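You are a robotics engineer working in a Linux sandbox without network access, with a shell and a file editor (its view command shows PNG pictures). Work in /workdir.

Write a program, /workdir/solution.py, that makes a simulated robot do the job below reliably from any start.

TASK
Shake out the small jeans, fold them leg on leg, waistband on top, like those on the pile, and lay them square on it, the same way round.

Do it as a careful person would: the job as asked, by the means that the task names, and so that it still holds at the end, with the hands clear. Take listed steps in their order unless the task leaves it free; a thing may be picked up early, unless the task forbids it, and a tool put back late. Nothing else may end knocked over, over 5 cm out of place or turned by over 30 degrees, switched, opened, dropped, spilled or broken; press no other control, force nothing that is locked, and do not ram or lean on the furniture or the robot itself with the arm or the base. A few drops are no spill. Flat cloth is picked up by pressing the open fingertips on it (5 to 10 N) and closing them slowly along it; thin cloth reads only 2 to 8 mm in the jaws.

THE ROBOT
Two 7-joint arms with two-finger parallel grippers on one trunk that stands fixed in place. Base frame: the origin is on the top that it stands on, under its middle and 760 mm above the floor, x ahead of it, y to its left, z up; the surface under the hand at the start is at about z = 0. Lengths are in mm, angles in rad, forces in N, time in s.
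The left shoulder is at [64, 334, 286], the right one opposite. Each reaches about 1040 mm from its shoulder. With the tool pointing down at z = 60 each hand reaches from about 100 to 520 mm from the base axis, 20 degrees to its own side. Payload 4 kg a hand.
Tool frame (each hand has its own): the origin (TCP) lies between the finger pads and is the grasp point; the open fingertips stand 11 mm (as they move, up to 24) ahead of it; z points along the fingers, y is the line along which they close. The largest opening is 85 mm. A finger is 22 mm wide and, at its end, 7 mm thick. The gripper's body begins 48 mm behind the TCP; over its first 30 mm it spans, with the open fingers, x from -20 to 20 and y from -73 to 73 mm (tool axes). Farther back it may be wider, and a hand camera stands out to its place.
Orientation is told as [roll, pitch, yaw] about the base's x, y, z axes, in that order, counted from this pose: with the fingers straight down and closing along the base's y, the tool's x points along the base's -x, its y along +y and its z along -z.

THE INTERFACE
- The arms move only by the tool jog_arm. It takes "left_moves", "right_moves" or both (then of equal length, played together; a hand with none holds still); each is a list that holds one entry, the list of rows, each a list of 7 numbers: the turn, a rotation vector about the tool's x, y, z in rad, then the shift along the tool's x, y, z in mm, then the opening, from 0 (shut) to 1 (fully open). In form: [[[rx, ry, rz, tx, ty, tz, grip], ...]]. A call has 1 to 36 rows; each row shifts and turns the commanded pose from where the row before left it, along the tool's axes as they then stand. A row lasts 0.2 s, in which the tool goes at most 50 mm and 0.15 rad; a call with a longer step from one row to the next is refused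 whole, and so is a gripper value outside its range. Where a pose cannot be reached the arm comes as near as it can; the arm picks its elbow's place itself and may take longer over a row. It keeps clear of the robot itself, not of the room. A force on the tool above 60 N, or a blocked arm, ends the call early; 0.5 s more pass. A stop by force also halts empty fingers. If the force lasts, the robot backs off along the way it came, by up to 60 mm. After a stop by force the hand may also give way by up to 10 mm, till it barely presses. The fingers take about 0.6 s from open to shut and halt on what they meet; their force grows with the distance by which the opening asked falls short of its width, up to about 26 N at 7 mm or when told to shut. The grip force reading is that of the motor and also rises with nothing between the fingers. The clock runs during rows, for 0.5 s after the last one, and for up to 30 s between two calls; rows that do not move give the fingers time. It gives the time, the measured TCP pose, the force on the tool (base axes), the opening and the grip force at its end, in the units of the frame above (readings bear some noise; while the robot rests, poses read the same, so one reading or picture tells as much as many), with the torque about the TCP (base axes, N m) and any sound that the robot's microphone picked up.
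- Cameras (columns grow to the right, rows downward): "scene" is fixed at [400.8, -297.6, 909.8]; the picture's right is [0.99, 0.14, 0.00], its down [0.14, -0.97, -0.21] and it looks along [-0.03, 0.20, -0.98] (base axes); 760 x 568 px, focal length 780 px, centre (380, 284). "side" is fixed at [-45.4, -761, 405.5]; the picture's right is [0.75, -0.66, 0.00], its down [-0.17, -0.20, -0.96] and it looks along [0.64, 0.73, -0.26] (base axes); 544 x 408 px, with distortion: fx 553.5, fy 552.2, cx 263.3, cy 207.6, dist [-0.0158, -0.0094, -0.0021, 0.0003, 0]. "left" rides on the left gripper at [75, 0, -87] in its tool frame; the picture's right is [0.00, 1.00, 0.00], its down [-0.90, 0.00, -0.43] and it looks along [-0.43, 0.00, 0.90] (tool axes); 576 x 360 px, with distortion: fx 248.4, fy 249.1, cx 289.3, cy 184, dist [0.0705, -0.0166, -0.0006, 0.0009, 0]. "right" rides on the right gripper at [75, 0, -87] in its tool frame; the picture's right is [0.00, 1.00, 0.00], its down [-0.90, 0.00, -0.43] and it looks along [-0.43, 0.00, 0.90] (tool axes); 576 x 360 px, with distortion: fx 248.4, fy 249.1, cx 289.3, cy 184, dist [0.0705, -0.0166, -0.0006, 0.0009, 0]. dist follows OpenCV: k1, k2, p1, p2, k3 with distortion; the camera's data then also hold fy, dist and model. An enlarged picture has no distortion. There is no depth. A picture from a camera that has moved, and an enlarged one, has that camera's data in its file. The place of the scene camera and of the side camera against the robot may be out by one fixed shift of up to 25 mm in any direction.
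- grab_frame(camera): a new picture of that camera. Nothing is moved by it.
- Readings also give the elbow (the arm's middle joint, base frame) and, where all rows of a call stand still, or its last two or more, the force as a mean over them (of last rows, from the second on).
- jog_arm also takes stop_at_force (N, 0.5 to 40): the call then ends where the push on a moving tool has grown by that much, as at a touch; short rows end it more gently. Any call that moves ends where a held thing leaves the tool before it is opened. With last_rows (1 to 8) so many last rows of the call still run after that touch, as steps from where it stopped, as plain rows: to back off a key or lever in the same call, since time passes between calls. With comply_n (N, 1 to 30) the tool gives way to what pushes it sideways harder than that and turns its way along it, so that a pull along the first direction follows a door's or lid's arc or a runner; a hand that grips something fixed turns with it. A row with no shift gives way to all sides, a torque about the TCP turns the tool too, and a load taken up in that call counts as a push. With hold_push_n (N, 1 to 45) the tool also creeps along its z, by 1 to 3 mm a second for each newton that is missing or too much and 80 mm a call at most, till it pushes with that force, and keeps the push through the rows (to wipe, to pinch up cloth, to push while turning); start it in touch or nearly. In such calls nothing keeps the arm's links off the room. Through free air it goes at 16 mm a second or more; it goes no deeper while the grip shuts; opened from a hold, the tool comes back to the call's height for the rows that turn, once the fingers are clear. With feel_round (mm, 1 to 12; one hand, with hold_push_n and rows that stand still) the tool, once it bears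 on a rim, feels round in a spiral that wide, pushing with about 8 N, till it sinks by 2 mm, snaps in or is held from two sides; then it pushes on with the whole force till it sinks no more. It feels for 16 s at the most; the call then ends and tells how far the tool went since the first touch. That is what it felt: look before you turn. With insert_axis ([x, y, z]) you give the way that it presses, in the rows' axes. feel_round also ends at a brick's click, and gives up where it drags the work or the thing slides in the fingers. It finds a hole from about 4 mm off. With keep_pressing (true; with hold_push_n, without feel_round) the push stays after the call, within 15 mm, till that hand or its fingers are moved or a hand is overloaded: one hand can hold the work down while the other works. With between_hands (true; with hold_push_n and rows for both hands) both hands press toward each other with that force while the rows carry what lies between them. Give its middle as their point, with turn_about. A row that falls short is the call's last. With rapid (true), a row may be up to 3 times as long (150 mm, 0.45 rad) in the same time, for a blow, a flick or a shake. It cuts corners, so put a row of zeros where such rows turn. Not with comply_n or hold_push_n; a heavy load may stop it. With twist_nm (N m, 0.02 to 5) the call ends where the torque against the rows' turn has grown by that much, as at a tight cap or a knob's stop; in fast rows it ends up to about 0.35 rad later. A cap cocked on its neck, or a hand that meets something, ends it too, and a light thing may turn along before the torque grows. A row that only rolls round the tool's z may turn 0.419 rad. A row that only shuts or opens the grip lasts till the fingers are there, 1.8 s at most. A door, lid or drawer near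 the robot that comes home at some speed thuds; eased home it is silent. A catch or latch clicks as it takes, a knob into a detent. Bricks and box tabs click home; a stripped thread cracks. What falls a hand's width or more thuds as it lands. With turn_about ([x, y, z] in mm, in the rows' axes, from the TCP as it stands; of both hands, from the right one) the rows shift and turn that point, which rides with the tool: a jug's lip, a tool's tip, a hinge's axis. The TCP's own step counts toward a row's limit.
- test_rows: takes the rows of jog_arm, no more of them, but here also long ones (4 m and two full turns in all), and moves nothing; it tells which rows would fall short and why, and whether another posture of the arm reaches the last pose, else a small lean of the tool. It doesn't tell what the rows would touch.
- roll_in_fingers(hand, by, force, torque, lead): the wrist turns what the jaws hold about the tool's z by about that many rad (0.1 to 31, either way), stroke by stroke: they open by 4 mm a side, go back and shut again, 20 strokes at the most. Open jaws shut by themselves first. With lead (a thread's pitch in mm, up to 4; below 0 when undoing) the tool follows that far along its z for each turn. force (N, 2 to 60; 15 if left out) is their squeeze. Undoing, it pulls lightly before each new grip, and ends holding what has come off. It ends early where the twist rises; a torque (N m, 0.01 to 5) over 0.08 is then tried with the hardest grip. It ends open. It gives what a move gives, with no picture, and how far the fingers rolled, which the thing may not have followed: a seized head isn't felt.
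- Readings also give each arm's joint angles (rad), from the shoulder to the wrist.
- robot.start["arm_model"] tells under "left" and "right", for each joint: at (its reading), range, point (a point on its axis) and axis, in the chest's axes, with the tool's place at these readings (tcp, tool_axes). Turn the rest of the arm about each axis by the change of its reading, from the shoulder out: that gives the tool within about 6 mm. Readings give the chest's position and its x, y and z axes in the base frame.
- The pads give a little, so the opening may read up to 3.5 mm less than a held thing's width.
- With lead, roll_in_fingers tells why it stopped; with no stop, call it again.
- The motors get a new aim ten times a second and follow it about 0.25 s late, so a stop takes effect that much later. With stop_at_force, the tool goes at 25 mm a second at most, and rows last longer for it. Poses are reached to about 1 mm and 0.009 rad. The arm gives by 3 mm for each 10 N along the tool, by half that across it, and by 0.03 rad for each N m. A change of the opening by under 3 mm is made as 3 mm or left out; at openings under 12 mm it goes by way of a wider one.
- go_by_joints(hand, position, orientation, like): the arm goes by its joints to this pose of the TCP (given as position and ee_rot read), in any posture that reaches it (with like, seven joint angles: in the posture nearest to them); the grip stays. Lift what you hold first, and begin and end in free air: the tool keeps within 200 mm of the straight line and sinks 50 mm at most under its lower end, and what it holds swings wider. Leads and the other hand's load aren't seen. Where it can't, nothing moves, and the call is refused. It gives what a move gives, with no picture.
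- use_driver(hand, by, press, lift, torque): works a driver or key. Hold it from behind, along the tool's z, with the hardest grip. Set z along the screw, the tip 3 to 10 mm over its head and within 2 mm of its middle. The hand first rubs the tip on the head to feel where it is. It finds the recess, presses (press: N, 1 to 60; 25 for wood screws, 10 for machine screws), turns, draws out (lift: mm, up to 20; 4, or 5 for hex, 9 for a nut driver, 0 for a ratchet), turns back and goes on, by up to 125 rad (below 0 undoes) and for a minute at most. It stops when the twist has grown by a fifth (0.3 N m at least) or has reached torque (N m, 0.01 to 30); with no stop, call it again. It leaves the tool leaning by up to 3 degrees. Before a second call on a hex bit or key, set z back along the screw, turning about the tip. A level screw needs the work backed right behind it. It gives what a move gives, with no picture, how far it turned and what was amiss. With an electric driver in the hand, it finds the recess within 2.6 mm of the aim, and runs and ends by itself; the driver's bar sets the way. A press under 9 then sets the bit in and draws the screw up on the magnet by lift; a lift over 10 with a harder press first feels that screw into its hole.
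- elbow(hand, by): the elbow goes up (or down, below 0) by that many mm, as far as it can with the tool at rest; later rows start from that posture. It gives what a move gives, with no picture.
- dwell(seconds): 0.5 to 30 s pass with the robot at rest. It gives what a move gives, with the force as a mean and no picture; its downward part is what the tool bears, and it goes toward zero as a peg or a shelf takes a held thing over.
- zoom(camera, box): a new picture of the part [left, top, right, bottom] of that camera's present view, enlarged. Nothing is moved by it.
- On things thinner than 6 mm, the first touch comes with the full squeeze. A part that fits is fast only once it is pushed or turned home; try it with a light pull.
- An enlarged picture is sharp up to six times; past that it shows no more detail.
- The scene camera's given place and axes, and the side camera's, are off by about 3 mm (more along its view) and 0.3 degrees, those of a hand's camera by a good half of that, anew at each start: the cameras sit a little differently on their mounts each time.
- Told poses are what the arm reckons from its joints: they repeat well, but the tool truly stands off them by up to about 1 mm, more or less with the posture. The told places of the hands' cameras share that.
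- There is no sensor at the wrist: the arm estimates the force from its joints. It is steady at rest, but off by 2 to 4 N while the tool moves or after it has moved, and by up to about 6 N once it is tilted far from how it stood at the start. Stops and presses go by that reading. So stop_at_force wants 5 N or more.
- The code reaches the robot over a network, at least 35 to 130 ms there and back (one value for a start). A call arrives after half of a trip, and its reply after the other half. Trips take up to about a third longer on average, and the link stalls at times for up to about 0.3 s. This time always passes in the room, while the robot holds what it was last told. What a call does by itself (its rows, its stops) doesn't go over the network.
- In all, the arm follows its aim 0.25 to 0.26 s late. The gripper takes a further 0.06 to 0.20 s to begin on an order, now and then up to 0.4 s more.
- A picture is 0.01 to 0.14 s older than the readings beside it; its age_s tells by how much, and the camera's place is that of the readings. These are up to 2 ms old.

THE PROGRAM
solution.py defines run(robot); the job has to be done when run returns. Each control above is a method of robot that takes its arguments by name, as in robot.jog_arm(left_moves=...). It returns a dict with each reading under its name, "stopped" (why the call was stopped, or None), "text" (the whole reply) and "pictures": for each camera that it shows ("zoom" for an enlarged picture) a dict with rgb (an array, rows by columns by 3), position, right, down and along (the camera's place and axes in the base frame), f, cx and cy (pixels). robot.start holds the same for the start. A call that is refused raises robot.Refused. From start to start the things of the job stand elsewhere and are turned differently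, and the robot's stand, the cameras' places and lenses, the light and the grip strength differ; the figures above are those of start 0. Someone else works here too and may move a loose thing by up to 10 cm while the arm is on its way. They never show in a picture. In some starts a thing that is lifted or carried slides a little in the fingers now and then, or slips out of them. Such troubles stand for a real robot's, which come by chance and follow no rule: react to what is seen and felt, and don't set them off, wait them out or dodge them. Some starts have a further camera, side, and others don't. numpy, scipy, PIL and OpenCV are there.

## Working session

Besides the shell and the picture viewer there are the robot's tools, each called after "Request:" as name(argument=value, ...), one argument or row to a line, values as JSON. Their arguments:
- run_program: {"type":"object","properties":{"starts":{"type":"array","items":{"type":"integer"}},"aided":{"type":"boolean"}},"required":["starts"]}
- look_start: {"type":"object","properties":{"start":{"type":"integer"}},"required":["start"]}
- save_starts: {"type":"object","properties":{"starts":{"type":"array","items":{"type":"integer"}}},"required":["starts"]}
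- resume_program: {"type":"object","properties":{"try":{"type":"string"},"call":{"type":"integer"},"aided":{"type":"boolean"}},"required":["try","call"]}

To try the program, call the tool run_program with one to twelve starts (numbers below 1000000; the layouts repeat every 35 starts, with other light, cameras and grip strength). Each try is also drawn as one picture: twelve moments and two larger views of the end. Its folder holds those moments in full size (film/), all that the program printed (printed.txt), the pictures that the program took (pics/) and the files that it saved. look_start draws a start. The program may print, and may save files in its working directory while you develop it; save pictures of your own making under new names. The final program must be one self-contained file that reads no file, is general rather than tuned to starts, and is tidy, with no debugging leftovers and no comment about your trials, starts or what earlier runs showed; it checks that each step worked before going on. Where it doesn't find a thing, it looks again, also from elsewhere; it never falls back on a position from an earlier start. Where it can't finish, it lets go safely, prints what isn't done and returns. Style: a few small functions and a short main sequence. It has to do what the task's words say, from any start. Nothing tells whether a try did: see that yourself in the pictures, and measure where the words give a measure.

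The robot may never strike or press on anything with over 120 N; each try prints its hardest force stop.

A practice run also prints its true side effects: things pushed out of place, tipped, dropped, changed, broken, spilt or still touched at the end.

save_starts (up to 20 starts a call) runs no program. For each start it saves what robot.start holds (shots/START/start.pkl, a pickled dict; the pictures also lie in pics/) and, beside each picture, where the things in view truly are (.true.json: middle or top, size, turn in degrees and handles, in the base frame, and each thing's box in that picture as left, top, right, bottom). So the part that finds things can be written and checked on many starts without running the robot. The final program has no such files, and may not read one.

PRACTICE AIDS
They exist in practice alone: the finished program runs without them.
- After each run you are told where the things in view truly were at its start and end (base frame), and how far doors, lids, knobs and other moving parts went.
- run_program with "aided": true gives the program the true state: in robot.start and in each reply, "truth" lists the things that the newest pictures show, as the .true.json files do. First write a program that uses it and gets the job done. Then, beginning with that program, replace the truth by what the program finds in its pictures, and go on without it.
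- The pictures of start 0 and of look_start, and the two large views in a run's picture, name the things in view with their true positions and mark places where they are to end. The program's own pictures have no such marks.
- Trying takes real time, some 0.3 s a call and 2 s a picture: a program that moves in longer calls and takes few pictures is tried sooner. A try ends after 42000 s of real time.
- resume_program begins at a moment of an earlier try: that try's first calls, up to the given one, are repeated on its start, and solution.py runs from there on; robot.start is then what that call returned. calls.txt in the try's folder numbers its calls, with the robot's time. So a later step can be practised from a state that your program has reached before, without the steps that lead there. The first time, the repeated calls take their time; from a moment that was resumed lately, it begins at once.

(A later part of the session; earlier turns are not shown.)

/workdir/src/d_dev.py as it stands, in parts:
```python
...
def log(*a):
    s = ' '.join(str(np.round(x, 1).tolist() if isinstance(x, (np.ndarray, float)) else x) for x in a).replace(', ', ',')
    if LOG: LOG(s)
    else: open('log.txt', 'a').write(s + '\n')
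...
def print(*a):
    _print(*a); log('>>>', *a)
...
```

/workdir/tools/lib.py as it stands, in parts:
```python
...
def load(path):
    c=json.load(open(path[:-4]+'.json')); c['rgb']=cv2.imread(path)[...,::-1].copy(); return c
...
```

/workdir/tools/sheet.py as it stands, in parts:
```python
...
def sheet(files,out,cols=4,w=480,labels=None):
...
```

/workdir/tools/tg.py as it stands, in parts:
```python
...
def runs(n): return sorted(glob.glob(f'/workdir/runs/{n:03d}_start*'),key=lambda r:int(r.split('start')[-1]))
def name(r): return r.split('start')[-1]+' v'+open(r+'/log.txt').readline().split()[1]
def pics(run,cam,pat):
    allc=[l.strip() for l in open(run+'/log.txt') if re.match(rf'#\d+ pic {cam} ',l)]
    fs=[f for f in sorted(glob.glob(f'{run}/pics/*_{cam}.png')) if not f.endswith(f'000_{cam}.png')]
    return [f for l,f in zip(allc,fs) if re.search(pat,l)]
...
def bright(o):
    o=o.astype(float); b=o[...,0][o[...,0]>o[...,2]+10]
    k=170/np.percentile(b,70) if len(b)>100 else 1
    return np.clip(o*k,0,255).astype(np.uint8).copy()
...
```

View /workdir/viz/a.png

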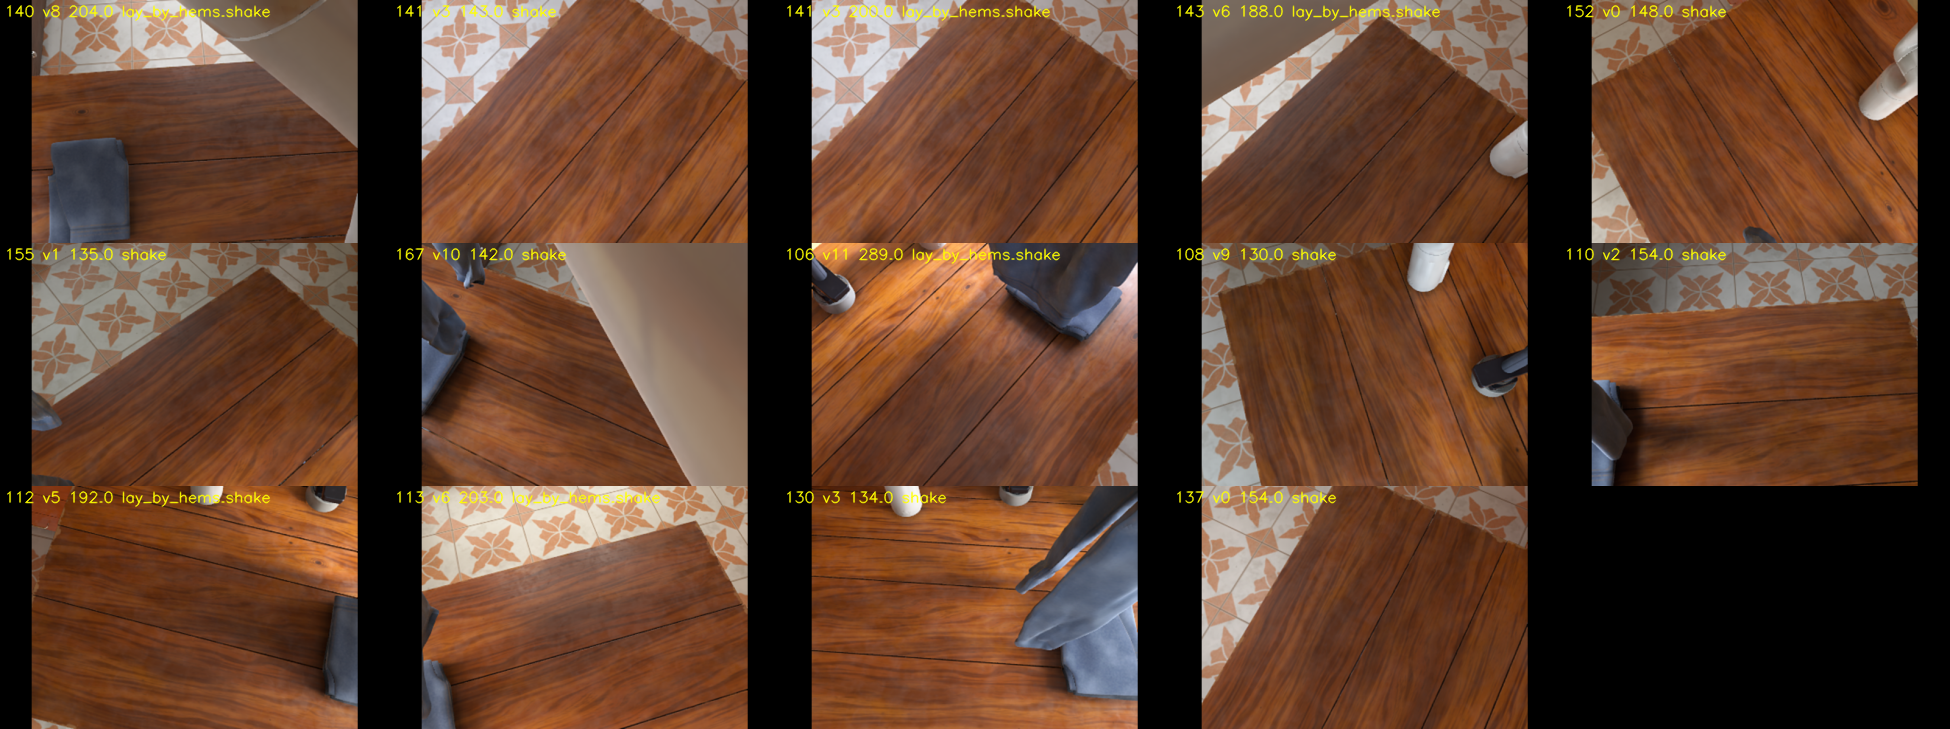

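```bash
cd /workdir; cat /tmp/s8.py; for d in runs/013_*; do echo $d; grep -E "= find_strip|lift_strip.pinch |lift_strip.move|lay_by_hems.shake_and_lay.move|denim_at" $d/log.txt | sed -e 's/ E\[[^]]*\] q\[[^]]*\]//g' | cut -c1-200 | head -9; done; cat > /tmp/s12.py <<'E'
import sys; sys.path.insert(0,'/workdir/tools')
from tg import *
N=int(sys.argv[1]); ims=[];lab=[]
def crop(f,c,R=190,z=10,S=300):
    p=load(f); A=np.array([p['right'],p['down'],p['along']]); l=A@(np.array([c[0],c[1],z])-p['position'])
    if l[2]<0: return np.zeros((S,S,3),np.uint8)
    u,v,r=p['cx']+p['f']*l[0]/l[2],p['cy']+p['f']*l[1]/l[2],p['f']*R/l[2]; h=S/2
    M=np.array([[h/r,0,h-u*h/r],[0,h/r,h-v*h/r]]); return bright(cv2.warpAffine(cv2.imread(f),M,(S,S),flags=cv2.INTER_CUBIC))
for r in runs(N):
    L=open(r+'/log.txt').read()
    for f,m in zip(pics(r,'right','find_strip'),re.finditer(r'= find_strip Strip\(waist=\((\[.*?\])\),hem=\((\[.*?\])',L)):
        ims.append(crop(f,np.array(eval(m[2]))+(0,60),130,S=380)); lab.append(name(r))
sheet(ims,'/workdir/viz/a.png',5,380,lab)
E
python3 /tmp/s12.py 13
```

```text
import sys; sys.path.insert(0,'/workdir/tools')
from tg import *
N=int(sys.argv[1]); ims=[];lab=[]
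for r in runs(N):
    L=open(r+'/log.txt').read()
    w=[re.findall(r' w([\d.]+)',l) for l in L.split('\n') if re.search(r'\] lift_strip.move',l) and int(re.search(r'l:\[.*?,.*?,(\d+)',l)[1])>100]
    R=pics(r,'right',' (lift_strip|lifted)$')
    for k,a in enumerate(pics(r,'left',' lifted$')):
        ims+=[bright(cv2.imread(a)),bright(cv2.imread(R[k])) if k<len(R) else np.zeros((360,576,3),np.uint8)]; lab+=[name(r)+f' L{k} {w[k]}',f'R{k}']
print(len(ims)); sheet(ims,'/workdir/viz/a.png',4,480,lab)
runs/013_start140
#63 [188.3/4728] shake_out.lay_by_hems.shake_and_lay.move s1 l:[480,285,771] w2.8 F[1,1,0] L[49,-22] Y-0 r:[325,280,773] w3.9 F[1,3,0] L[6,72] Y-0 
#65 [208.3/5384] shake_out.lay_by_hems.shake_and_lay.move s1 l:[477,-153,348] w2.8 F[0,1,-2] L[1,-12] Y0 r:[325,-151,346] w3.9 F[0,1,0] L[5,31] Y0 
#67 [214.9/5720] shake_out.lay_by_hems.shake_and_lay.move s1 l:[472,-446,32] w2.8 F[2,1,-1] L[11,-32] Y0 r:[325,-473,12] w3.9 F[0,2,2] L[10,14] Y-0  !!left hand out of reach,approached as far as the a
   = find_strip Strip(waist=([374.62,49.33]),hem=([339.83,-670.40]),bulge=(-9.49))
#108 [285.3/7221] lift_strip.pinch s0 l:[372,-43,16] w8.5 F[0,2,8] L[0,0] Y-3 r:[346,-581,20] w6.4 F[0,0,6] L[0,0] Y-3 
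#109 [287.2/7305] lift_strip.move s0 l:[363,-194,200] w8.5 F[1,1,-1] L[0,0] Y-3 r:[353,-430,208] w6.0 F[0,2,1] L[0,0] Y-3 
#111 [289.2/7407] lift_strip.move s0 l:[371,-41,21] w8.5 F[1,0,0] L[0,0] Y-3 r:[347,-580,23] w6.0 F[2,2,1] L[0,0] Y-3 
   = find_strip Strip(waist=([375.44,39.17]),hem=([342.17,-668.62]),bulge=(-11.54))
#124 [307.5/7759] lift_strip.pinch s0 l:[371,-59,18] w10.8 F[1,4,8] L[0,0] Y-2 r:[346,-571,17] w8.5 F[1,0,8] L[0,0] Y-3 
runs/013_start141
#63 [182.0/4618] shake_out.lay_by_hems.shake_and_lay.move s1 l:[507,344,745] w6.1 F[-2,-1,1] L[49,1] Y0 r:[297,341,745] w4.8 F[-1,-1,0] L[6,71] Y0 
#65 [203.3/5261] shake_out.lay_by_hems.shake_and_lay.move s0 l:[502,-83,335] w6.1 F[-2,0,0] L[5,-2] Y0 r:[296,-82,333] w4.4 F[0,1,0] L[0,28] Y0 
#66 [206.3/5472] shake_out.lay_by_hems.shake_and_lay.move s1 l:[504,-388,12] w6.1 F[1,0,3] L[14,-22] Y-0 r:[293,-390,14] w4.4 F[0,1,3] L[-4,12] Y-0 
   = find_strip Strip(waist=([365.72,275.72]),hem=([284.45,-445.26]),bulge=(-16.92))
#109 [286.7/6945] lift_strip.pinch s0 l:[357,185,20] w10.5 F[-1,1,6] L[-6,1] Y-6 r:[296,-355,20] w8.2 F[1,-4,7] L[-39,5] Y-7 
#110 [288.6/7019] lift_strip.move s0 l:[339,36,207] w9.9 F[-1,-1,-1] L[-6,1] Y-6 r:[304,-204,208] w7.5 F[2,-2,-1] L[-39,5] Y-7 
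   = denim_at np.False_
runs/013_start142
#62 [157.4/4192] shake_out.lay_by_hems.shake_and_lay.move s2 l:[503,394,777] w2.7 F[2,0,-6] L[55,7] Y-0 r:[297,396,777] w2.7 F[-2,0,1] L[10,81] Y-0 
#64 [177.7/4756] shake_out.lay_by_hems.shake_and_lay.move s0 l:[505,-45,350] w2.7 F[0,0,-3] L[8,0] Y-0 r:[294,-44,350] w2.7 F[0,0,0] L[1,30] Y-0 
#65 [180.7/4863] shake_out.lay_by_hems.shake_and_lay.move s1 l:[504,-366,12] w2.7 F[2,-1,-1] L[13,-18] Y0 r:[295,-369,14] w2.7 F[1,2,0] L[-5,13] Y-0 
   = find_strip Strip(waist=([343.18,317.74]),hem=([272.20,-400.85]),bulge=(-10.21))
#97 [230.4/5952] lift_strip.pinch s0 l:[336,228,18] w8.3 F[1,4,8] L[-9,1] Y-6 r:[282,-310,21] w7.7 F[1,-3,8] L[-39,4] Y-6 
#98 [232.3/6070] lift_strip.move s0 l:[318,78,204] w8.0 F[0,1,-2] L[-9,1] Y-6 r:[290,-159,210] w7.1 F[2,-1,-3] L[-39,4] Y-6 
   = denim_at np.False_
runs/013_start143
#62 [172.1/4660] shake_out.lay_by_hems.shake_and_lay.move s1 l:[507,349,746] w7.2 F[1,2,1] L[49,2] Y-0 r:[294,350,745] w4.9 F[2,0,-5] L[6,72] Y0 
#64 [192.2/5255] shake_out.lay_by_hems.shake_and_lay.move s0 l:[504,-76,333] w6.8 F[-1,2,4] L[6,-2] Y0 r:[294,-75,333] w4.3 F[2,0,1] L[0,28] Y-0 
#65 [195.1/5475] shake_out.lay_by_hems.shake_and_lay.move s1 l:[505,-383,16] w6.8 F[2,1,6] L[14,-21] Y-0 r:[295,-384,14] w4.3 F[1,2,1] L[-5,12] Y0 
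   = find_strip Strip(waist=([346.38,291.12]),hem=([276.11,-439.13]),bulge=(-12.49))
#97 [253.6/6858] lift_strip.pinch s0 l:[339,200,17] w6.5 F[1,2,7] L[-6,1] Y-5 r:[284,-349,19] w9.2 F[-2,-6,9] L[-33,3] Y-5 
#98 [255.5/6927] lift_strip.move s0 l:[323,51,204] w6.5 F[1,1,0] L[-6,1] Y-5 r:[293,-197,206] w8.8 F[-2,-3,-1] L[-33,3] Y-5 
   = denim_at np.False_
runs/013_start144
#62 [190.3/5030] shake_out.lay_by_hems.shake_and_lay.move s1 l:[504,294,771] w3.3 F[0,2,-2] L[54,-5] Y-0 r:[297,297,771] w3.6 F[-2,0,-1] L[6,71] Y0 
#64 [210.8/5794] shake_out.lay_by_hems.shake_and_lay.move s1 l:[507,-136,344] w3.3 F[0,2,-1] L[10,-5] Y0 r:[294,-138,346] w3.3 F[-2,0,0] L[0,28] Y0 
#65 [213.7/5887] shake_out.lay_by_hems.shake_and_lay.move s1 l:[503,-458,14] w3.3 F[0,2,-1] L[20,-33] Y-0 r:[293,-461,13] w3.3 F[0,1,0] L[-1,10] Y-0 
   = find_strip Strip(waist=([349.28,241.97]),hem=([263.35,-495.64]),bulge=(-13.27))
#97 [273.2/7030] lift_strip.pinch s0 l:[340,151,17] w8.7 F[-1,4,8] L[-6,0] Y-7 r:[275,-406,19] w8.7 F[-2,-1,9] L[-27,3] Y-7 
#98 [275.0/7101] lift_strip.move s0 l:[322,0,204] w8.4 F[0,2,0] L[-6,1] Y-7 r:[288,-255,206] w8.7 F[-1,-1,-2] L[-27,3] Y-6 
   = denim_at np.False_
runs/013_start148
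#63 [176.9/4524] shake_out.lay_by_hems.shake_and_lay.move s2 l:[506,396,770] w6.1 F[1,-1,-1] L[54,7] Y0 r:[295,394,770] w1.9 F[-1,1,-2] L[13,79] Y-0 
#65 [200.0/5084] shake_out.lay_by_hems.shake_and_lay.move s0 l:[504,-40,346] w6.1 F[-1,-2,-1] L[7,-1] Y-0 r:[295,-40,346] w1.9 F[-2,-1,-1] L[1,29] Y0 
#66 [203.1/5170] shake_out.lay_by_hems.shake_and_lay.move s1 l:[503,-364,15] w6.1 F[0,0,2] L[13,-18] Y-0 r:[295,-363,14] w1.9 F[0,-1,1] L[-5,13] Y0 
runs/013_start152
runs/013_start153
#63 [192.6/5023] shake_out.lay_by_hems.shake_and_lay.move s1 l:[505,345,745] w6.8 F[-1,2,-1] L[49,2] Y0 r:[295,346,745] w3.6 F[4,-2,-1] L[8,71] Y-0 
#65 [215.7/5801] shake_out.lay_by_hems.shake_and_lay.move s0 l:[504,-77,335] w6.8 F[0,1,0] L[6,-2] Y-0 r:[295,-77,333] w3.6 F[2,-1,-2] L[0,28] Y-0 
#66 [218.8/5898] shake_out.lay_by_hems.shake_and_lay.move s1 l:[504,-385,14] w6.8 F[0,2,1] L[14,-21] Y0 r:[295,-385,13] w3.6 F[3,1,1] L[-4,13] Y0 
   = find_strip Strip(waist=([329.35,278.01]),hem=([281.80,-449.83]),bulge=(-13.67))
#98 [271.9/6947] lift_strip.pinch s0 l:[325,187,17] w8.0 F[0,3,7] L[-9,1] Y-3 r:[289,-359,20] w9.6 F[3,-2,5] L[-36,2] Y-4 
#99 [273.9/7020] lift_strip.move s0 l:[311,37,205] w7.6 F[0,2,-2] L[-9,0] Y-4 r:[290,-209,209] w9.2 F[1,2,-3] L[-36,3] Y-4 
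   = denim_at np.False_
runs/013_start155
#63 [167.6/4378] shake_out.lay_by_hems.shake_and_lay.move s1 l:[504,348,776] w4.0 F[0,8,-4] L[55,-1] Y-0 r:[297,347,776] w2.8 F[-7,-2,1] L[8,76] Y-0 
#65 [188.0/4914] shake_out.lay_by_hems.shake_and_lay.move s1 l:[504,-92,350] w4.0 F[0,2,-2] L[7,-3] Y0 r:[297,-91,350] w2.8 F[-3,0,0] L[1,29] Y0 
#66 [191.1/5001] shake_out.lay_by_hems.shake_and_lay.move s1 l:[502,-416,14] w4.4 F[-2,4,2] L[16,-26] Y-0 r:[294,-417,13] w2.8 F[0,1,0] L[-3,12] Y0 
runs/013_start161
#61 [174.0/4263] shake_out.lay_by_hems.shake_and_lay.move s1 l:[478,288,777] w4.0 F[0,2,0] L[52,-17] Y0 r:[327,286,777] w1.9 F[2,0,-4] L[11,71] Y0 
#63 [194.8/4868] shake_out.lay_by_hems.shake_and_lay.move s1 l:[471,-153,350] w3.5 F[1,0,0] L[1,-12] Y-0 r:[324,-152,349] w1.9 F[2,1,-1] L[5,31] Y-0 
#64 [197.7/4968] shake_out.lay_by_hems.shake_and_lay.move s1 l:[475,-475,13] w3.5 F[0,2,5] L[14,-37] Y0 r:[325,-478,15] w1.9 F[0,2,-1] L[10,13] Y0 
   = find_strip Strip(waist=([334.38,192.25]),hem=([353.19,-537.76]),bulge=(-19.80))
#103 [266.4/6330] lift_strip.pinch s0 l:[338,101,17] w7.2 F[1,3,6] L[-6,0] Y2 r:[352,-447,18] w9.1 F[1,-2,7] L[-18,0] Y1 
#104 [269.0/6421] lift_strip.move s0 l:[340,-51,203] w6.7 F[0,0,-1] L[-6,0] Y1 r:[345,-296,204] w9.1 F[2,0,-1] L[-18,0] Y2 
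   = denim_at np.False_
runs/013_start167
#63 [180.3/4551] shake_out.lay_by_hems.shake_and_lay.move s1 l:[503,344,776] w2.5 F[1,0,-2] L[55,0] Y0 r:[293,347,776] w8.3 F[-1,2,-2] L[10,75] Y-0 
#65 [202.0/5019] shake_out.lay_by_hems.shake_and_lay.move s1 l:[505,-93,350] w2.5 F[0,-1,0] L[7,-3] Y0 r:[293,-92,350] w7.9 F[0,0,-1] L[1,29] Y0 
#66 [205.1/5095] shake_out.lay_by_hems.shake_and_lay.move s1 l:[504,-416,14] w2.5 F[-1,0,-1] L[17,-25] Y0 r:[293,-416,12] w7.9 F[1,2,2] L[-3,12] Y-0 
   = find_strip Strip(waist=([353.79,281.84]),hem=([261.75,-440.13]),bulge=(-19.93))
#98 [265.6/6483] lift_strip.pinch s0 l:[343,191,17] w10.1 F[-1,2,8] L[-6,0] Y-7 r:[273,-350,17] w7.9 F[-2,-2,11] L[-33,4] Y-8 
#99 [267.5/6619] lift_strip.move s0 l:[322,41,203] w9.7 F[1,0,-2] L[-6,0] Y-7 r:[283,-201,206] w7.6 F[0,-1,-1] L[-33,4] Y-7 
   = denim_at np.False_
runs/013_start172
#63 [181.7/4881] shake_out.lay_by_hems.shake_and_lay.move s1 l:[504,299,771] w4.0 F[2,2,-2] L[54,-5] Y0 r:[295,295,771] w1.6 F[2,1,1] L[8,71] Y-0 
#65 [201.6/5473] shake_out.lay_by_hems.shake_and_lay.move s1 l:[507,-138,346] w4.0 F[0,-1,-2] L[11,-5] Y0 r:[295,-139,347] w1.6 F[-1,0,1] L[0,28] Y0 
#66 [205.2/5671] shake_out.lay_by_hems.shake_and_lay.move s1 l:[504,-460,12] w4.0 F[0,0,0] L[20,-33] Y0 r:[296,-460,13] w1.6 F[1,1,2] L[-1,10] Y-0 
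   = find_strip Strip(waist=([375.93,235.22]),hem=([303.93,-471.69]),bulge=(-25.79))
#98 [264.1/6932] lift_strip.pinch s0 l:[368,145,21] w10.0 F[2,4,7] L[-3,0] Y-6 r:[312,-381,17] w8.0 F[-1,-3,9] L[-36,4] Y-6 
#99 [265.9/6995] lift_strip.move s0 l:[351,-5,206] w10.0 F[1,0,-3] L[-3,0] Y-6 r:[319,-230,205] w7.6 F[1,0,1] L[-36,4] Y-6 
   = denim_at np.False_
```

View /workdir/viz/a.png

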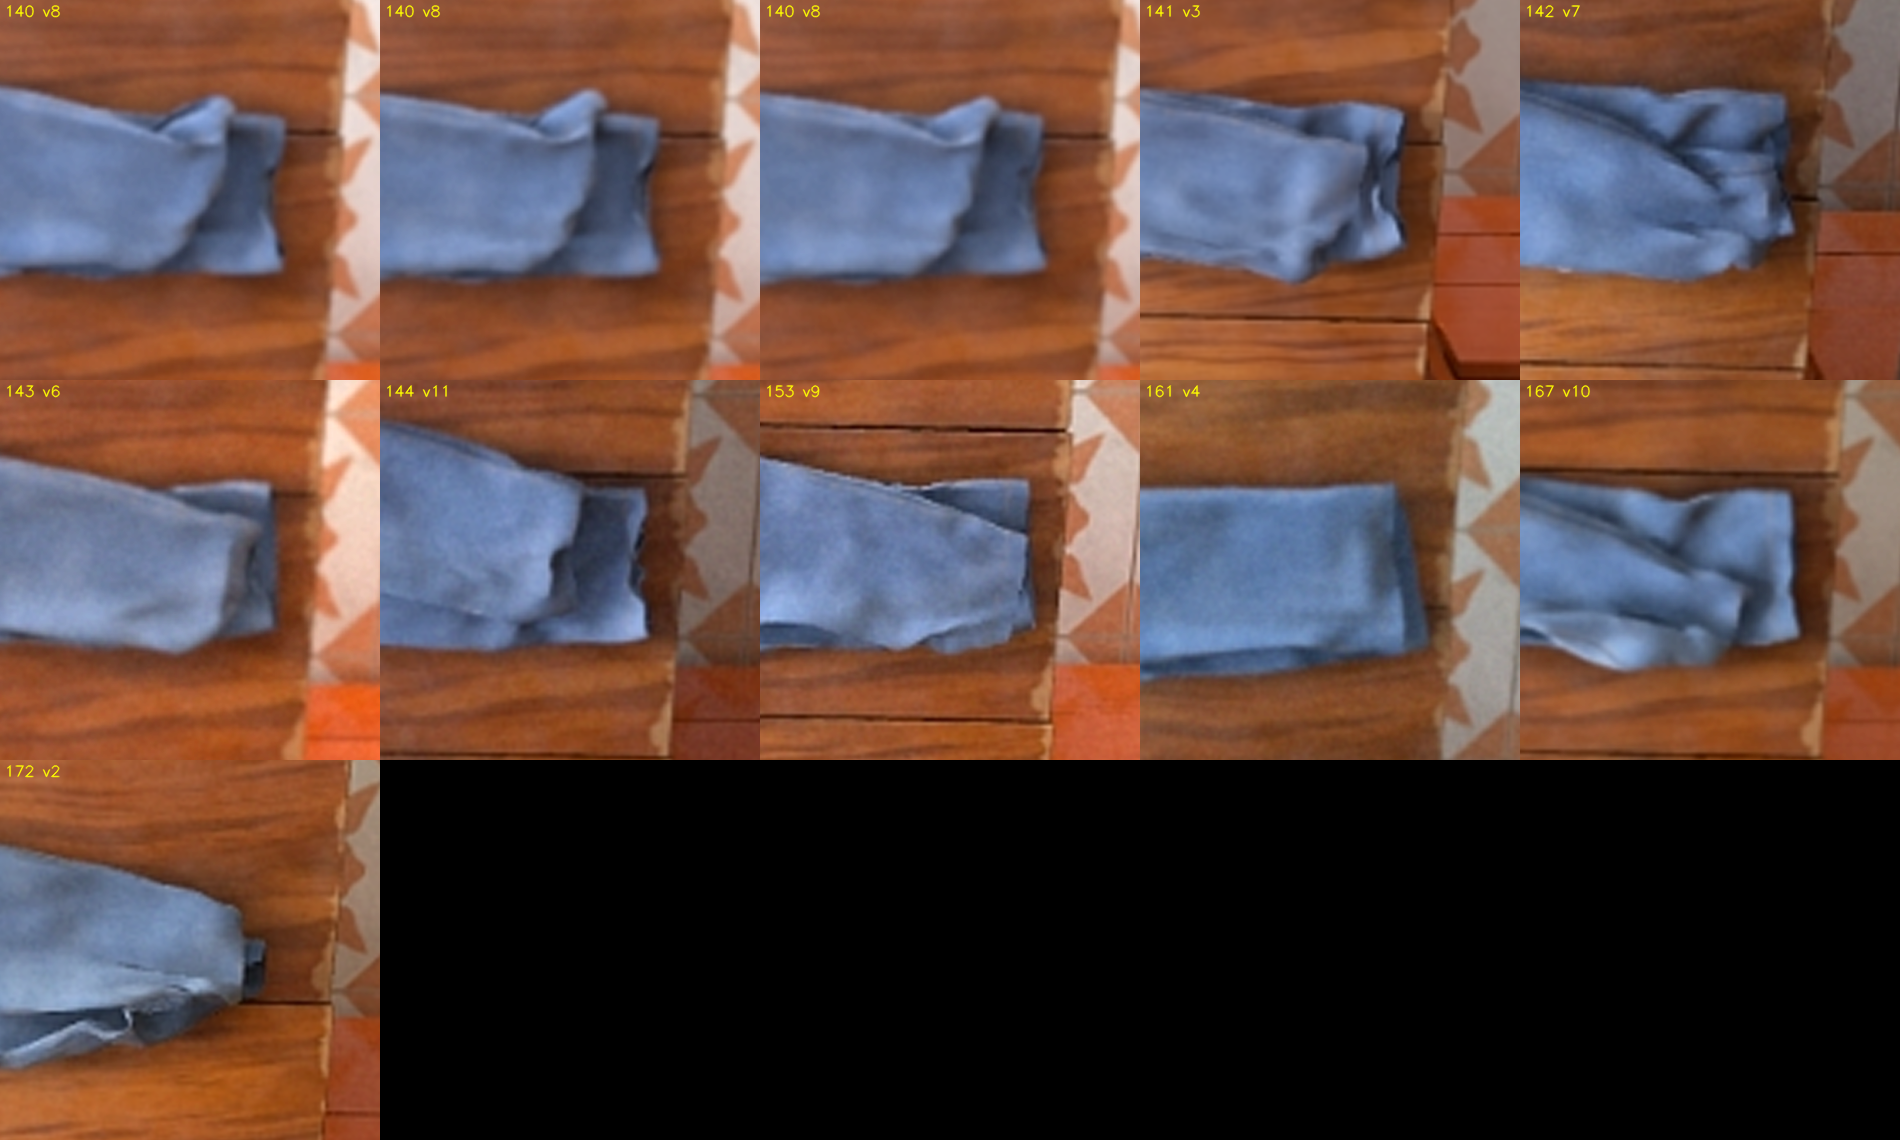

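```bash
cd /workdir; for d in runs/013_*; do echo $d; grep -E "^    T|overhang far|= pile_in" $d/log.txt | grep -B2 "overhang far" | cut -c1-260; done; python3 - <<'E'
import json,glob
f=sorted(glob.glob('/workdir/shots/*/pics/000_scene.true.json'))[0]
print(f, open(f).read()[:2500])
E
for d in runs/013_start144 runs/013_start142 runs/013_start143; do grep -E "loosen|>>>" $d/log.txt | sed -e 's/ E\[[^]]*\] q\[[^]]*\]//g' | cut -c1-170 | head -16; done
```

```text
runs/013_start140
runs/013_start141
    T {'centre': [461,390,72],'corners': [[337,450,75],[342,329,60],[586,300,68],[597,483,70]],'top_z': 132,'own_corners': [[499,428,77],[454,444,75],[439,406,124],[458,439,124]],'lies_open': 0.21,'neck': [453,334,95]}
    T {'centre': [462,390,72],'corners': [[337,450,75],[342,329,60],[587,300,68],[599,483,68]],'top_z': 132,'own_corners': [[499,429,77],[454,444,75],[440,406,124],[458,439,124]],'lies_open': 0.21,'neck': [454,334,95]}
   overhang far right near left [4.0,18.0,12.0,4.0]
runs/013_start142
    T {'centre': [426,445,72],'corners': [[303,512,66],[301,384,69],[554,362,62],[562,532,67]],'top_z': 121,'own_corners': [[476,474,86],[483,485,76],[326,503,91],[352,499,113]],'lies_open': 0.2,'neck': [325,394,105]}
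    T {'centre': [427,446,71],'corners': [[303,512,66],[301,384,69],[555,362,61],[563,534,75]],'top_z': 121,'own_corners': [[477,474,84],[484,485,74],[327,503,91],[353,499,113]],'lies_open': 0.2,'neck': [326,394,106]}
   overhang far right near left [10.0,10.0,-2.0,2.0]
runs/013_start143
    T {'centre': [261,407,72],'corners': [[141,486,71],[147,342,73],[386,314,71],[393,501,70]],'top_z': 116,'own_corners': [[225,433,77],[289,433,78],[166,442,88],[187,462,101]],'lies_open': 0.21,'neck': [166,343,108]}
    T {'centre': [261,407,72],'corners': [[141,486,71],[147,342,73],[386,314,71],[393,501,70]],'top_z': 117,'own_corners': [[225,433,77],[289,433,78],[166,442,88],[187,462,102]],'lies_open': 0.21,'neck': [166,343,109]}
   overhang far right near left [4.0,4.0,14.0,0.0]
runs/013_start144
    T {'centre': [317,356,75],'corners': [[204,445,65],[194,275,82],[409,282,86],[416,455,75]],'top_z': 112,'own_corners': [[328,387,84],[365,382,90],[173,361,71],[222,410,97]],'lies_open': 0.19,'neck': [204,293,109]}
    T {'centre': [317,356,74],'corners': [[204,445,65],[194,275,81],[411,281,80],[418,455,71]],'top_z': 108,'own_corners': [[329,387,84],[367,381,87],[174,361,72],[223,410,96]],'lies_open': 0.19,'neck': [205,293,108]}
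   overhang far right near left [18.0,-0.0,-12.0,2.0]
runs/013_start148
runs/013_start152
runs/013_start153
    T {'centre': [312,404,71],'corners': [[197,491,70],[209,328,86],[439,315,72],[448,505,64]],'top_z': 114,'own_corners': [[248,405,76],[366,422,70],[215,441,87],[235,459,102]],'lies_open': 0.22,'neck': [216,339,100]}
    T {'centre': [312,404,71],'corners': [[197,491,70],[210,328,86],[439,315,71],[448,505,63]],'top_z': 115,'own_corners': [[248,405,76],[366,422,70],[215,441,87],[235,459,102]],'lies_open': 0.22,'neck': [216,339,100]}
   overhang far right near left [2.0,2.0,12.0,2.0]
runs/013_start155
runs/013_start161
    T {'centre': [268,303,72],'corners': [[151,393,65],[145,251,59],[390,218,72],[409,389,64]],'top_z': 117,'own_corners': [[219,335,75],[351,323,70],[170,329,90],[210,349,107]],'lies_open': 0.21,'neck': [184,224,106]}
    T {'centre': [269,303,72],'corners': [[151,393,65],[145,251,59],[391,218,72],[409,390,75]],'top_z': 116,'own_corners': [[219,335,75],[351,323,70],[170,329,90],[210,349,107]],'lies_open': 0.22,'neck': [184,224,106]}
   overhang far right near left [6.0,2.0,10.0,0.0]
runs/013_start167
    T {'centre': [248,397,72],'corners': [[131,452,63],[140,321,86],[382,311,66],[386,490,70]],'top_z': 120,'own_corners': [[178,397,83],[275,443,67],[131,421,97],[164,453,108]],'lies_open': 0.21,'neck': [154,330,105]}
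    T {'centre': [248,397,71],'corners': [[131,452,63],[140,321,86],[383,311,65],[387,490,68]],'top_z': 121,'own_corners': [[178,397,83],[275,443,67],[131,421,97],[164,452,109]],'lies_open': 0.21,'neck': [154,330,105]}
   overhang far right near left [4.0,10.0,22.0,2.0]
runs/013_start172
    T {'centre': [423,288,55],'corners': [[303,414,63],[337,-16,7],[366,-30,2],[522,437,69]],'top_z': 124,'own_corners': [[398,31,16],[433,337,73],[309,364,116],[383,382,122]],'lies_open': 0.36,'neck': [381,278,105]}
    T {'centre': [423,288,54],'corners': [[303,414,63],[337,-16,7],[366,-30,2],[523,438,67]],'top_z': 124,'own_corners': [[398,31,16],[433,337,73],[309,364,115],[383,382,122]],'lies_open': 0.36,'neck': [380,278,105]}
   overhang far right near left [24.0,252.0,2.0,2.0]
/workdir/shots/0/pics/000_scene.true.json {"time_s": 0.0, "things": [{"name": "small blue jeans", "centre": [517.0, -310.0, 27.0], "corners": [[404.0, -388.0, 8.0], [563.0, -490.0, 8.0], [582.0, -196.0, 46.0], [490.0, -131.0, 9.0]], "top_z": 106.0, "own_corners": [[517.0, -466.0, 19.0], [577.0, -370.0, 24.0], [595.0, -243.0, 10.0], [518.0, -332.0, 6.0]], "lies_open": 0.26, "neck": [516.0, -269.0, 2.0], "box": [364, 299, 566, 568]}, {"name": "folded small jeans", "centre": [325.0, 164.0, 40.0], "size": [199.0, 264.0, 27.0], "yaw": 91.0, "tilt": 0, "foot_top_z": [27.0, 54.0], "box": [251, 0, 476, 123]}, {"name": "folded small jeans", "centre": [332.0, 168.0, 13.0], "size": [199.0, 264.0, 27.0], "yaw": 89.0, "tilt": 0, "foot_top_z": [-1.0, 28.0], "box": [274, 0, 482, 129]}]}
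>>> The jeans lie on the pile and stick out by 18 mm.
>>> Starting again: the jeans do not lie square
#148 [333.7/8465] loosen.scan.swing s0 l:[379,116,449] w85.2 F[0,1,1] L[10,0] Y-0 r:[394,-330,449] w85.2 F[-1,2,0] L[10,0] Y0 
#149 [334.9/8469] loosen.scan.swing s0 l:[379,117,450] w85.2 F[0,1,1] L[10,0] Y0 r:[379,-373,449] w85.2 F[-1,0,0] L[10,0] Y0 
#150 pic left loosen.scan
#151 pic right loosen.scan
#152 [338.4/8483] loosen.pinch.touch.move s0 l:[201,385,199] w30.3 F[0,1,2] L[0,-36] Y90 r:[379,-373,450] w85.2 F[-1,0,-1] L[10,0] Y0 
#153 [339.6/8500] loosen.pinch.touch.move s0 l:[200,376,98] w30.3 F[-1,2,0] L[0,-36] Y90 r:[379,-373,450] w85.2 F[-1,0,-1] L[10,0] Y0 
#154 [341.0/8561] loosen.pinch.touch.rest s0 l:[199,374,94] w30.3 F[0,3,1] L[0,-36] Y90 r:[379,-373,449] w85.2 F[-1,0,0] L[10,0] Y0 
#155 [343.1/8664] loosen.pinch s0 l:[200,371,91] w0.0 F[0,4,1] L[0,-36] Y90 r:[379,-373,449] w85.2 F[-1,0,0] L[10,0] Y0 
#156 [344.4/8703] loosen.release s0 l:[199,370,88] w50.4 F[1,3,1] L[0,-36] Y90 r:[379,-373,449] w85.2 F[-1,0,0] L[10,0] Y0 
#157 [345.6/8740] loosen.release.lift_clear.move s0 l:[200,366,193] w85.2 F[0,2,1] L[0,-36] Y90 r:[379,-373,449] w85.2 F[-1,0,-1] L[10,0] Y0 
#158 [346.6/8757] loosen.pinch.touch.move s0 l:[200,383,198] w45.3 F[0,2,2] L[0,-36] Y90 r:[379,-373,449] w85.2 F[-1,0,0] L[10,0] Y0 
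#159 [347.7/8773] loosen.pinch.touch.move s0 l:[200,377,97] w45.3 F[-1,2,1] L[0,-36] Y90 r:[379,-373,450] w85.2 F[-1,0,0] L[10,0] Y0 
#160 [349.1/8812] loosen.pinch.touch.rest s0 l:[200,375,93] w45.3 F[-1,1,2] L[0,-36] Y90 r:[379,-373,449] w85.2 F[-1,0,-1] L[10,0] Y0 
#161 [351.7/8878] loosen.pinch s0 l:[199,371,90] w0.0 F[0,2,1] L[0,-36] Y90 r:[379,-373,449] w85.2 F[-1,0,-1] L[10,0] Y0 
>>> The jeans lie on the pile and stick out by 10 mm.
>>> Starting again: the jeans do not lie square
#148 [286.8/7502] loosen.scan.swing s0 l:[379,215,450] w85.2 F[0,0,-2] L[10,0] Y0 r:[394,-330,450] w85.2 F[1,1,0] L[10,0] Y0 
#149 [288.1/7506] loosen.scan.swing s0 l:[379,215,450] w85.2 F[0,0,-2] L[10,0] Y0 r:[379,-275,450] w85.2 F[1,0,1] L[10,0] Y0 
#150 pic left loosen.scan
#151 pic right loosen.scan
#152 [290.1/7513] loosen.pinch.touch.move s0 l:[345,477,201] w29.6 F[1,-1,-2] L[0,-9] Y90 r:[379,-275,450] w85.2 F[2,1,1] L[10,0] Y0 
#153 [291.3/7531] loosen.pinch.touch.move s0 l:[345,475,93] w29.6 F[1,-2,0] L[0,-9] Y90 r:[379,-275,450] w85.2 F[2,1,1] L[10,0] Y0 
#154 [292.6/7578] loosen.pinch.touch.rest s0 l:[346,473,82] w29.6 F[0,-1,0] L[0,-9] Y90 r:[379,-275,450] w85.2 F[1,1,1] L[10,0] Y0 
#155 [301.0/7955] loosen.pinch s0 l:[345,472,72] w5.3 F[0,0,7] L[0,-9] Y90 r:[379,-275,450] w85.2 F[2,1,1] L[10,0] Y0 
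#156 [302.3/8006] loosen.move s1 l:[353,458,271] w0.0 F[1,0,-2] L[5,-9] Y82 r:[394,-275,450] w85.2 F[0,1,0] L[10,0] Y0 stopped in row 4 (left hand): the held thing left t
>>> time up
>>> The jeans lie on the pile and stick out by 14 mm.
>>> Starting again: the jeans do not lie square
#148 [309.7/8278] loosen.scan.swing s0 l:[379,168,450] w85.1 F[1,1,3] L[10,0] Y0 r:[394,-330,450] w85.1 F[0,1,1] L[10,0] Y0 
#149 [310.6/8281] loosen.scan.swing s0 l:[379,168,450] w85.1 F[1,1,3] L[10,0] Y0 r:[379,-322,450] w85.1 F[1,-1,1] L[10,0] Y0 
#150 pic left loosen.scan
#151 pic right loosen.scan
#152 [313.5/8292] loosen.pinch.touch.move s0 l:[197,435,201] w30.1 F[2,1,3] L[0,-27] Y90 r:[379,-322,450] w85.1 F[1,-1,0] L[10,0] Y0 
#153 [315.2/8328] loosen.pinch.touch.move s0 l:[194,427,96] w30.1 F[2,0,1] L[0,-27] Y90 r:[379,-322,450] w85.1 F[1,-1,0] L[10,0] Y0 
#154 [316.6/8372] loosen.pinch.touch.rest s0 l:[194,425,92] w30.1 F[2,1,2] L[0,-27] Y90 r:[379,-322,450] w85.1 F[1,-1,0] L[10,0] Y0 
#155 [328.5/8869] loosen.pinch s0 l:[195,417,78] w5.6 F[4,2,7] L[0,-27] Y90 r:[379,-322,450] w85.1 F[1,0,0] L[10,0] Y0 
#156 [331.9/8972] loosen.move s4 l:[430,266,848] w3.2 F[3,0,-3] L[59,-33] Y-0 r:[394,-322,450] w85.1 F[0,1,0] L[10,0] Y0 
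>>> time up
```

```bash
cd /workdir; cat tools/dry.py; cat /tmp/s5.py; python3 /tmp/s5.py 13
```

```text
import os,sys,glob,json,time,copy,re; sys.path.insert(0,'/workdir/tools')
from lib import *; from mock import Mock
n=int(sys.argv[1]); verbose=len(sys.argv)>2
G={'__name__':'sol'}; exec(open('/workdir/solution.py').read(),G)
def pile(s):
    th=[t for f in glob.glob(f'/workdir/shots/{s}/pics/000_*.true.json') for t in json.load(open(f))['things']]
    return np.array([t for t in th if 'folded' in t['name'] and t['centre'][2]>25][0]['centre'][:2])
C=pile(n); PILE=G['Pile'](C,G['unit'](np.radians(-47. if n==6 else 0.)),np.array([132,100.]))
def shape(poly):
    ch=np.zeros(G['SHAPE'],np.uint8); G['paint'](ch,np.array(poly,float),1); return G['PLACES'][ch>0]
def seen(*a,**k):
    w=G['where'](); x=G['lane'](PILE); h=105 if C[1]>300 else 75
    half=[(0,0),(133,0),(163,100),(175,160),(178,230),(h+58,710),(h-58,710),(0,235)]
    full=half+[(-u,s) for u,s in half[::-1]]
    if 'loose' in w: return shape([C+(190,-470)+np.array(p) for p in[(-120,-100),(0,-230),(60,-220),(110,0),(60,130),(-100,110)]])
    if 'hems' in w and 'find_hems' in w: return shape([(x+u,C[1]-150-710+s) for u,s in[(0,0),(133,0),(178,220),(163,710),(47,710),(0,235),(-47,710),(-163,710),(-178,220),(-133,0)]])
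    if 'strip' in w: return shape([(x-u,C[1]-145-s) for u,s in half])
    return shape([(x+u,C[1]-145-s) for u,s in full])
class M(Mock):
    def grab_frame(s,camera): return {'pictures':{camera:None}}
m=M(n); m.r['stopped']=None; back={}
def LOG(s):
    st=re.search(r' s(\d+) l:',s)
    if verbose and ' pic ' not in s or s.startswith('>>>') or (st and int(st[1])>12) or 'sway' in s or ('crowd' in s and float(s.split()[-1])>10): print(re.sub(r' (F|E%s)\[[^]]*\]|np.float64|array'%('' if len(sys.argv)>3 else '|q'),'',re.sub(r'(\.\d\d)\d+',r'\1',s))[:230])
G['LOG']=LOG; G['variant']=lambda name:int(os.environ.get('V',n)); G['_print']=lambda *a:None; G['WORKING_TIME']=100
G['denim_at']=lambda *a:False; G['jeans_in']=seen; G['pile_in']=lambda p:PILE; G['stitching']=lambda *a:0
G['patches']=lambda *a:[shape([C+p for p in[(-130,-100),(130,-100),(130,100),(-130,100)]])]
def tail(arms,pile,spot=None):
    arms.look(left=spot); return {'left':(spot+[-50,-30],np.array([0,-1.]))}
G['find_tail']=tail
print('====',n,C); t0=time.time(); G['run'](m); print([b[:4] for b in m.bad[:8]],round(m.t),round(time.time()-t0))

for h in('left','right'):
    T=np.array([[t[0],*t[2:]] for t in m.trace if t[1]==h]); k=T[:,1].argmin(); w=np.hypot(np.maximum(T[:,1]-(C[0]-380),0),np.maximum(T[:,2]-(C[1]-912),0))
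    print('   elbow',h,'wall gap',T[k,1]-(C[0]-640),'at',T[k,0],*(('wardrobe',w.min().round(),'at',T[w.argmin(),0]) if h=='right' else ()))
import sys; sys.path.insert(0,'/workdir/tools')
from tg import *
N=int(sys.argv[1]); rows=[]
def top(f,c,z,res=1.,R=(190,160)):
    o=bright(ortho(load(f),c[0]-R[0],c[0]+R[0],c[1]-R[1],c[1]+R[1],res,z)[...,::-1])
    P=lambda x,y:(int((R[1]-y)/res),int((R[0]-x)/res))
    cv2.rectangle(o,P(132,99.5),P(-132,-99.5),(0,255,255),1); return o
def crop(f,c,R=190,z=80):
    p=load(f); A=np.array([p['right'],p['down'],p['along']]); l=A@(np.array([c[0],c[1],z])-p['position'])
    if l[2]<0: return np.zeros((380,380,3),np.uint8)
    u,v,r=p['cx']+p['f']*l[0]/l[2],p['cy']+p['f']*l[1]/l[2],p['f']*R/l[2]
    M=np.array([[190/r,0,190-u*190/r],[0,190/r,190-v*190/r]]); return bright(cv2.warpAffine(cv2.imread(f),M,(380,380),flags=cv2.INTER_CUBIC))
for r in runs(N):
    f=pics(r,'left','overhang')
    if not f: continue
    c=pile_of(r); ims=[top(f[0],c,85),top(f[1],c,85)]
    for cam,pat,k in (('right','hems$',0),('right','pat$',0),('side','pat$',0),('side','post .*overhang',0)):
        g=pics(r,cam,pat); ims.append(crop(g[k],c) if g else np.zeros((380,380,3),np.uint8))
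    row=np.hstack(ims); cv2.putText(row,name(r),(4,16),0,.55,(0,255,255),1); rows.append(row)
cv2.imwrite('/workdir/viz/a.png',np.vstack(rows[:4]))
if rows[4:]: cv2.imwrite('/workdir/viz/b.png',np.vstack(rows[4:8]))
if rows[8:]: cv2.imwrite('/workdir/viz/c.png',np.vstack(rows[8:]))
```

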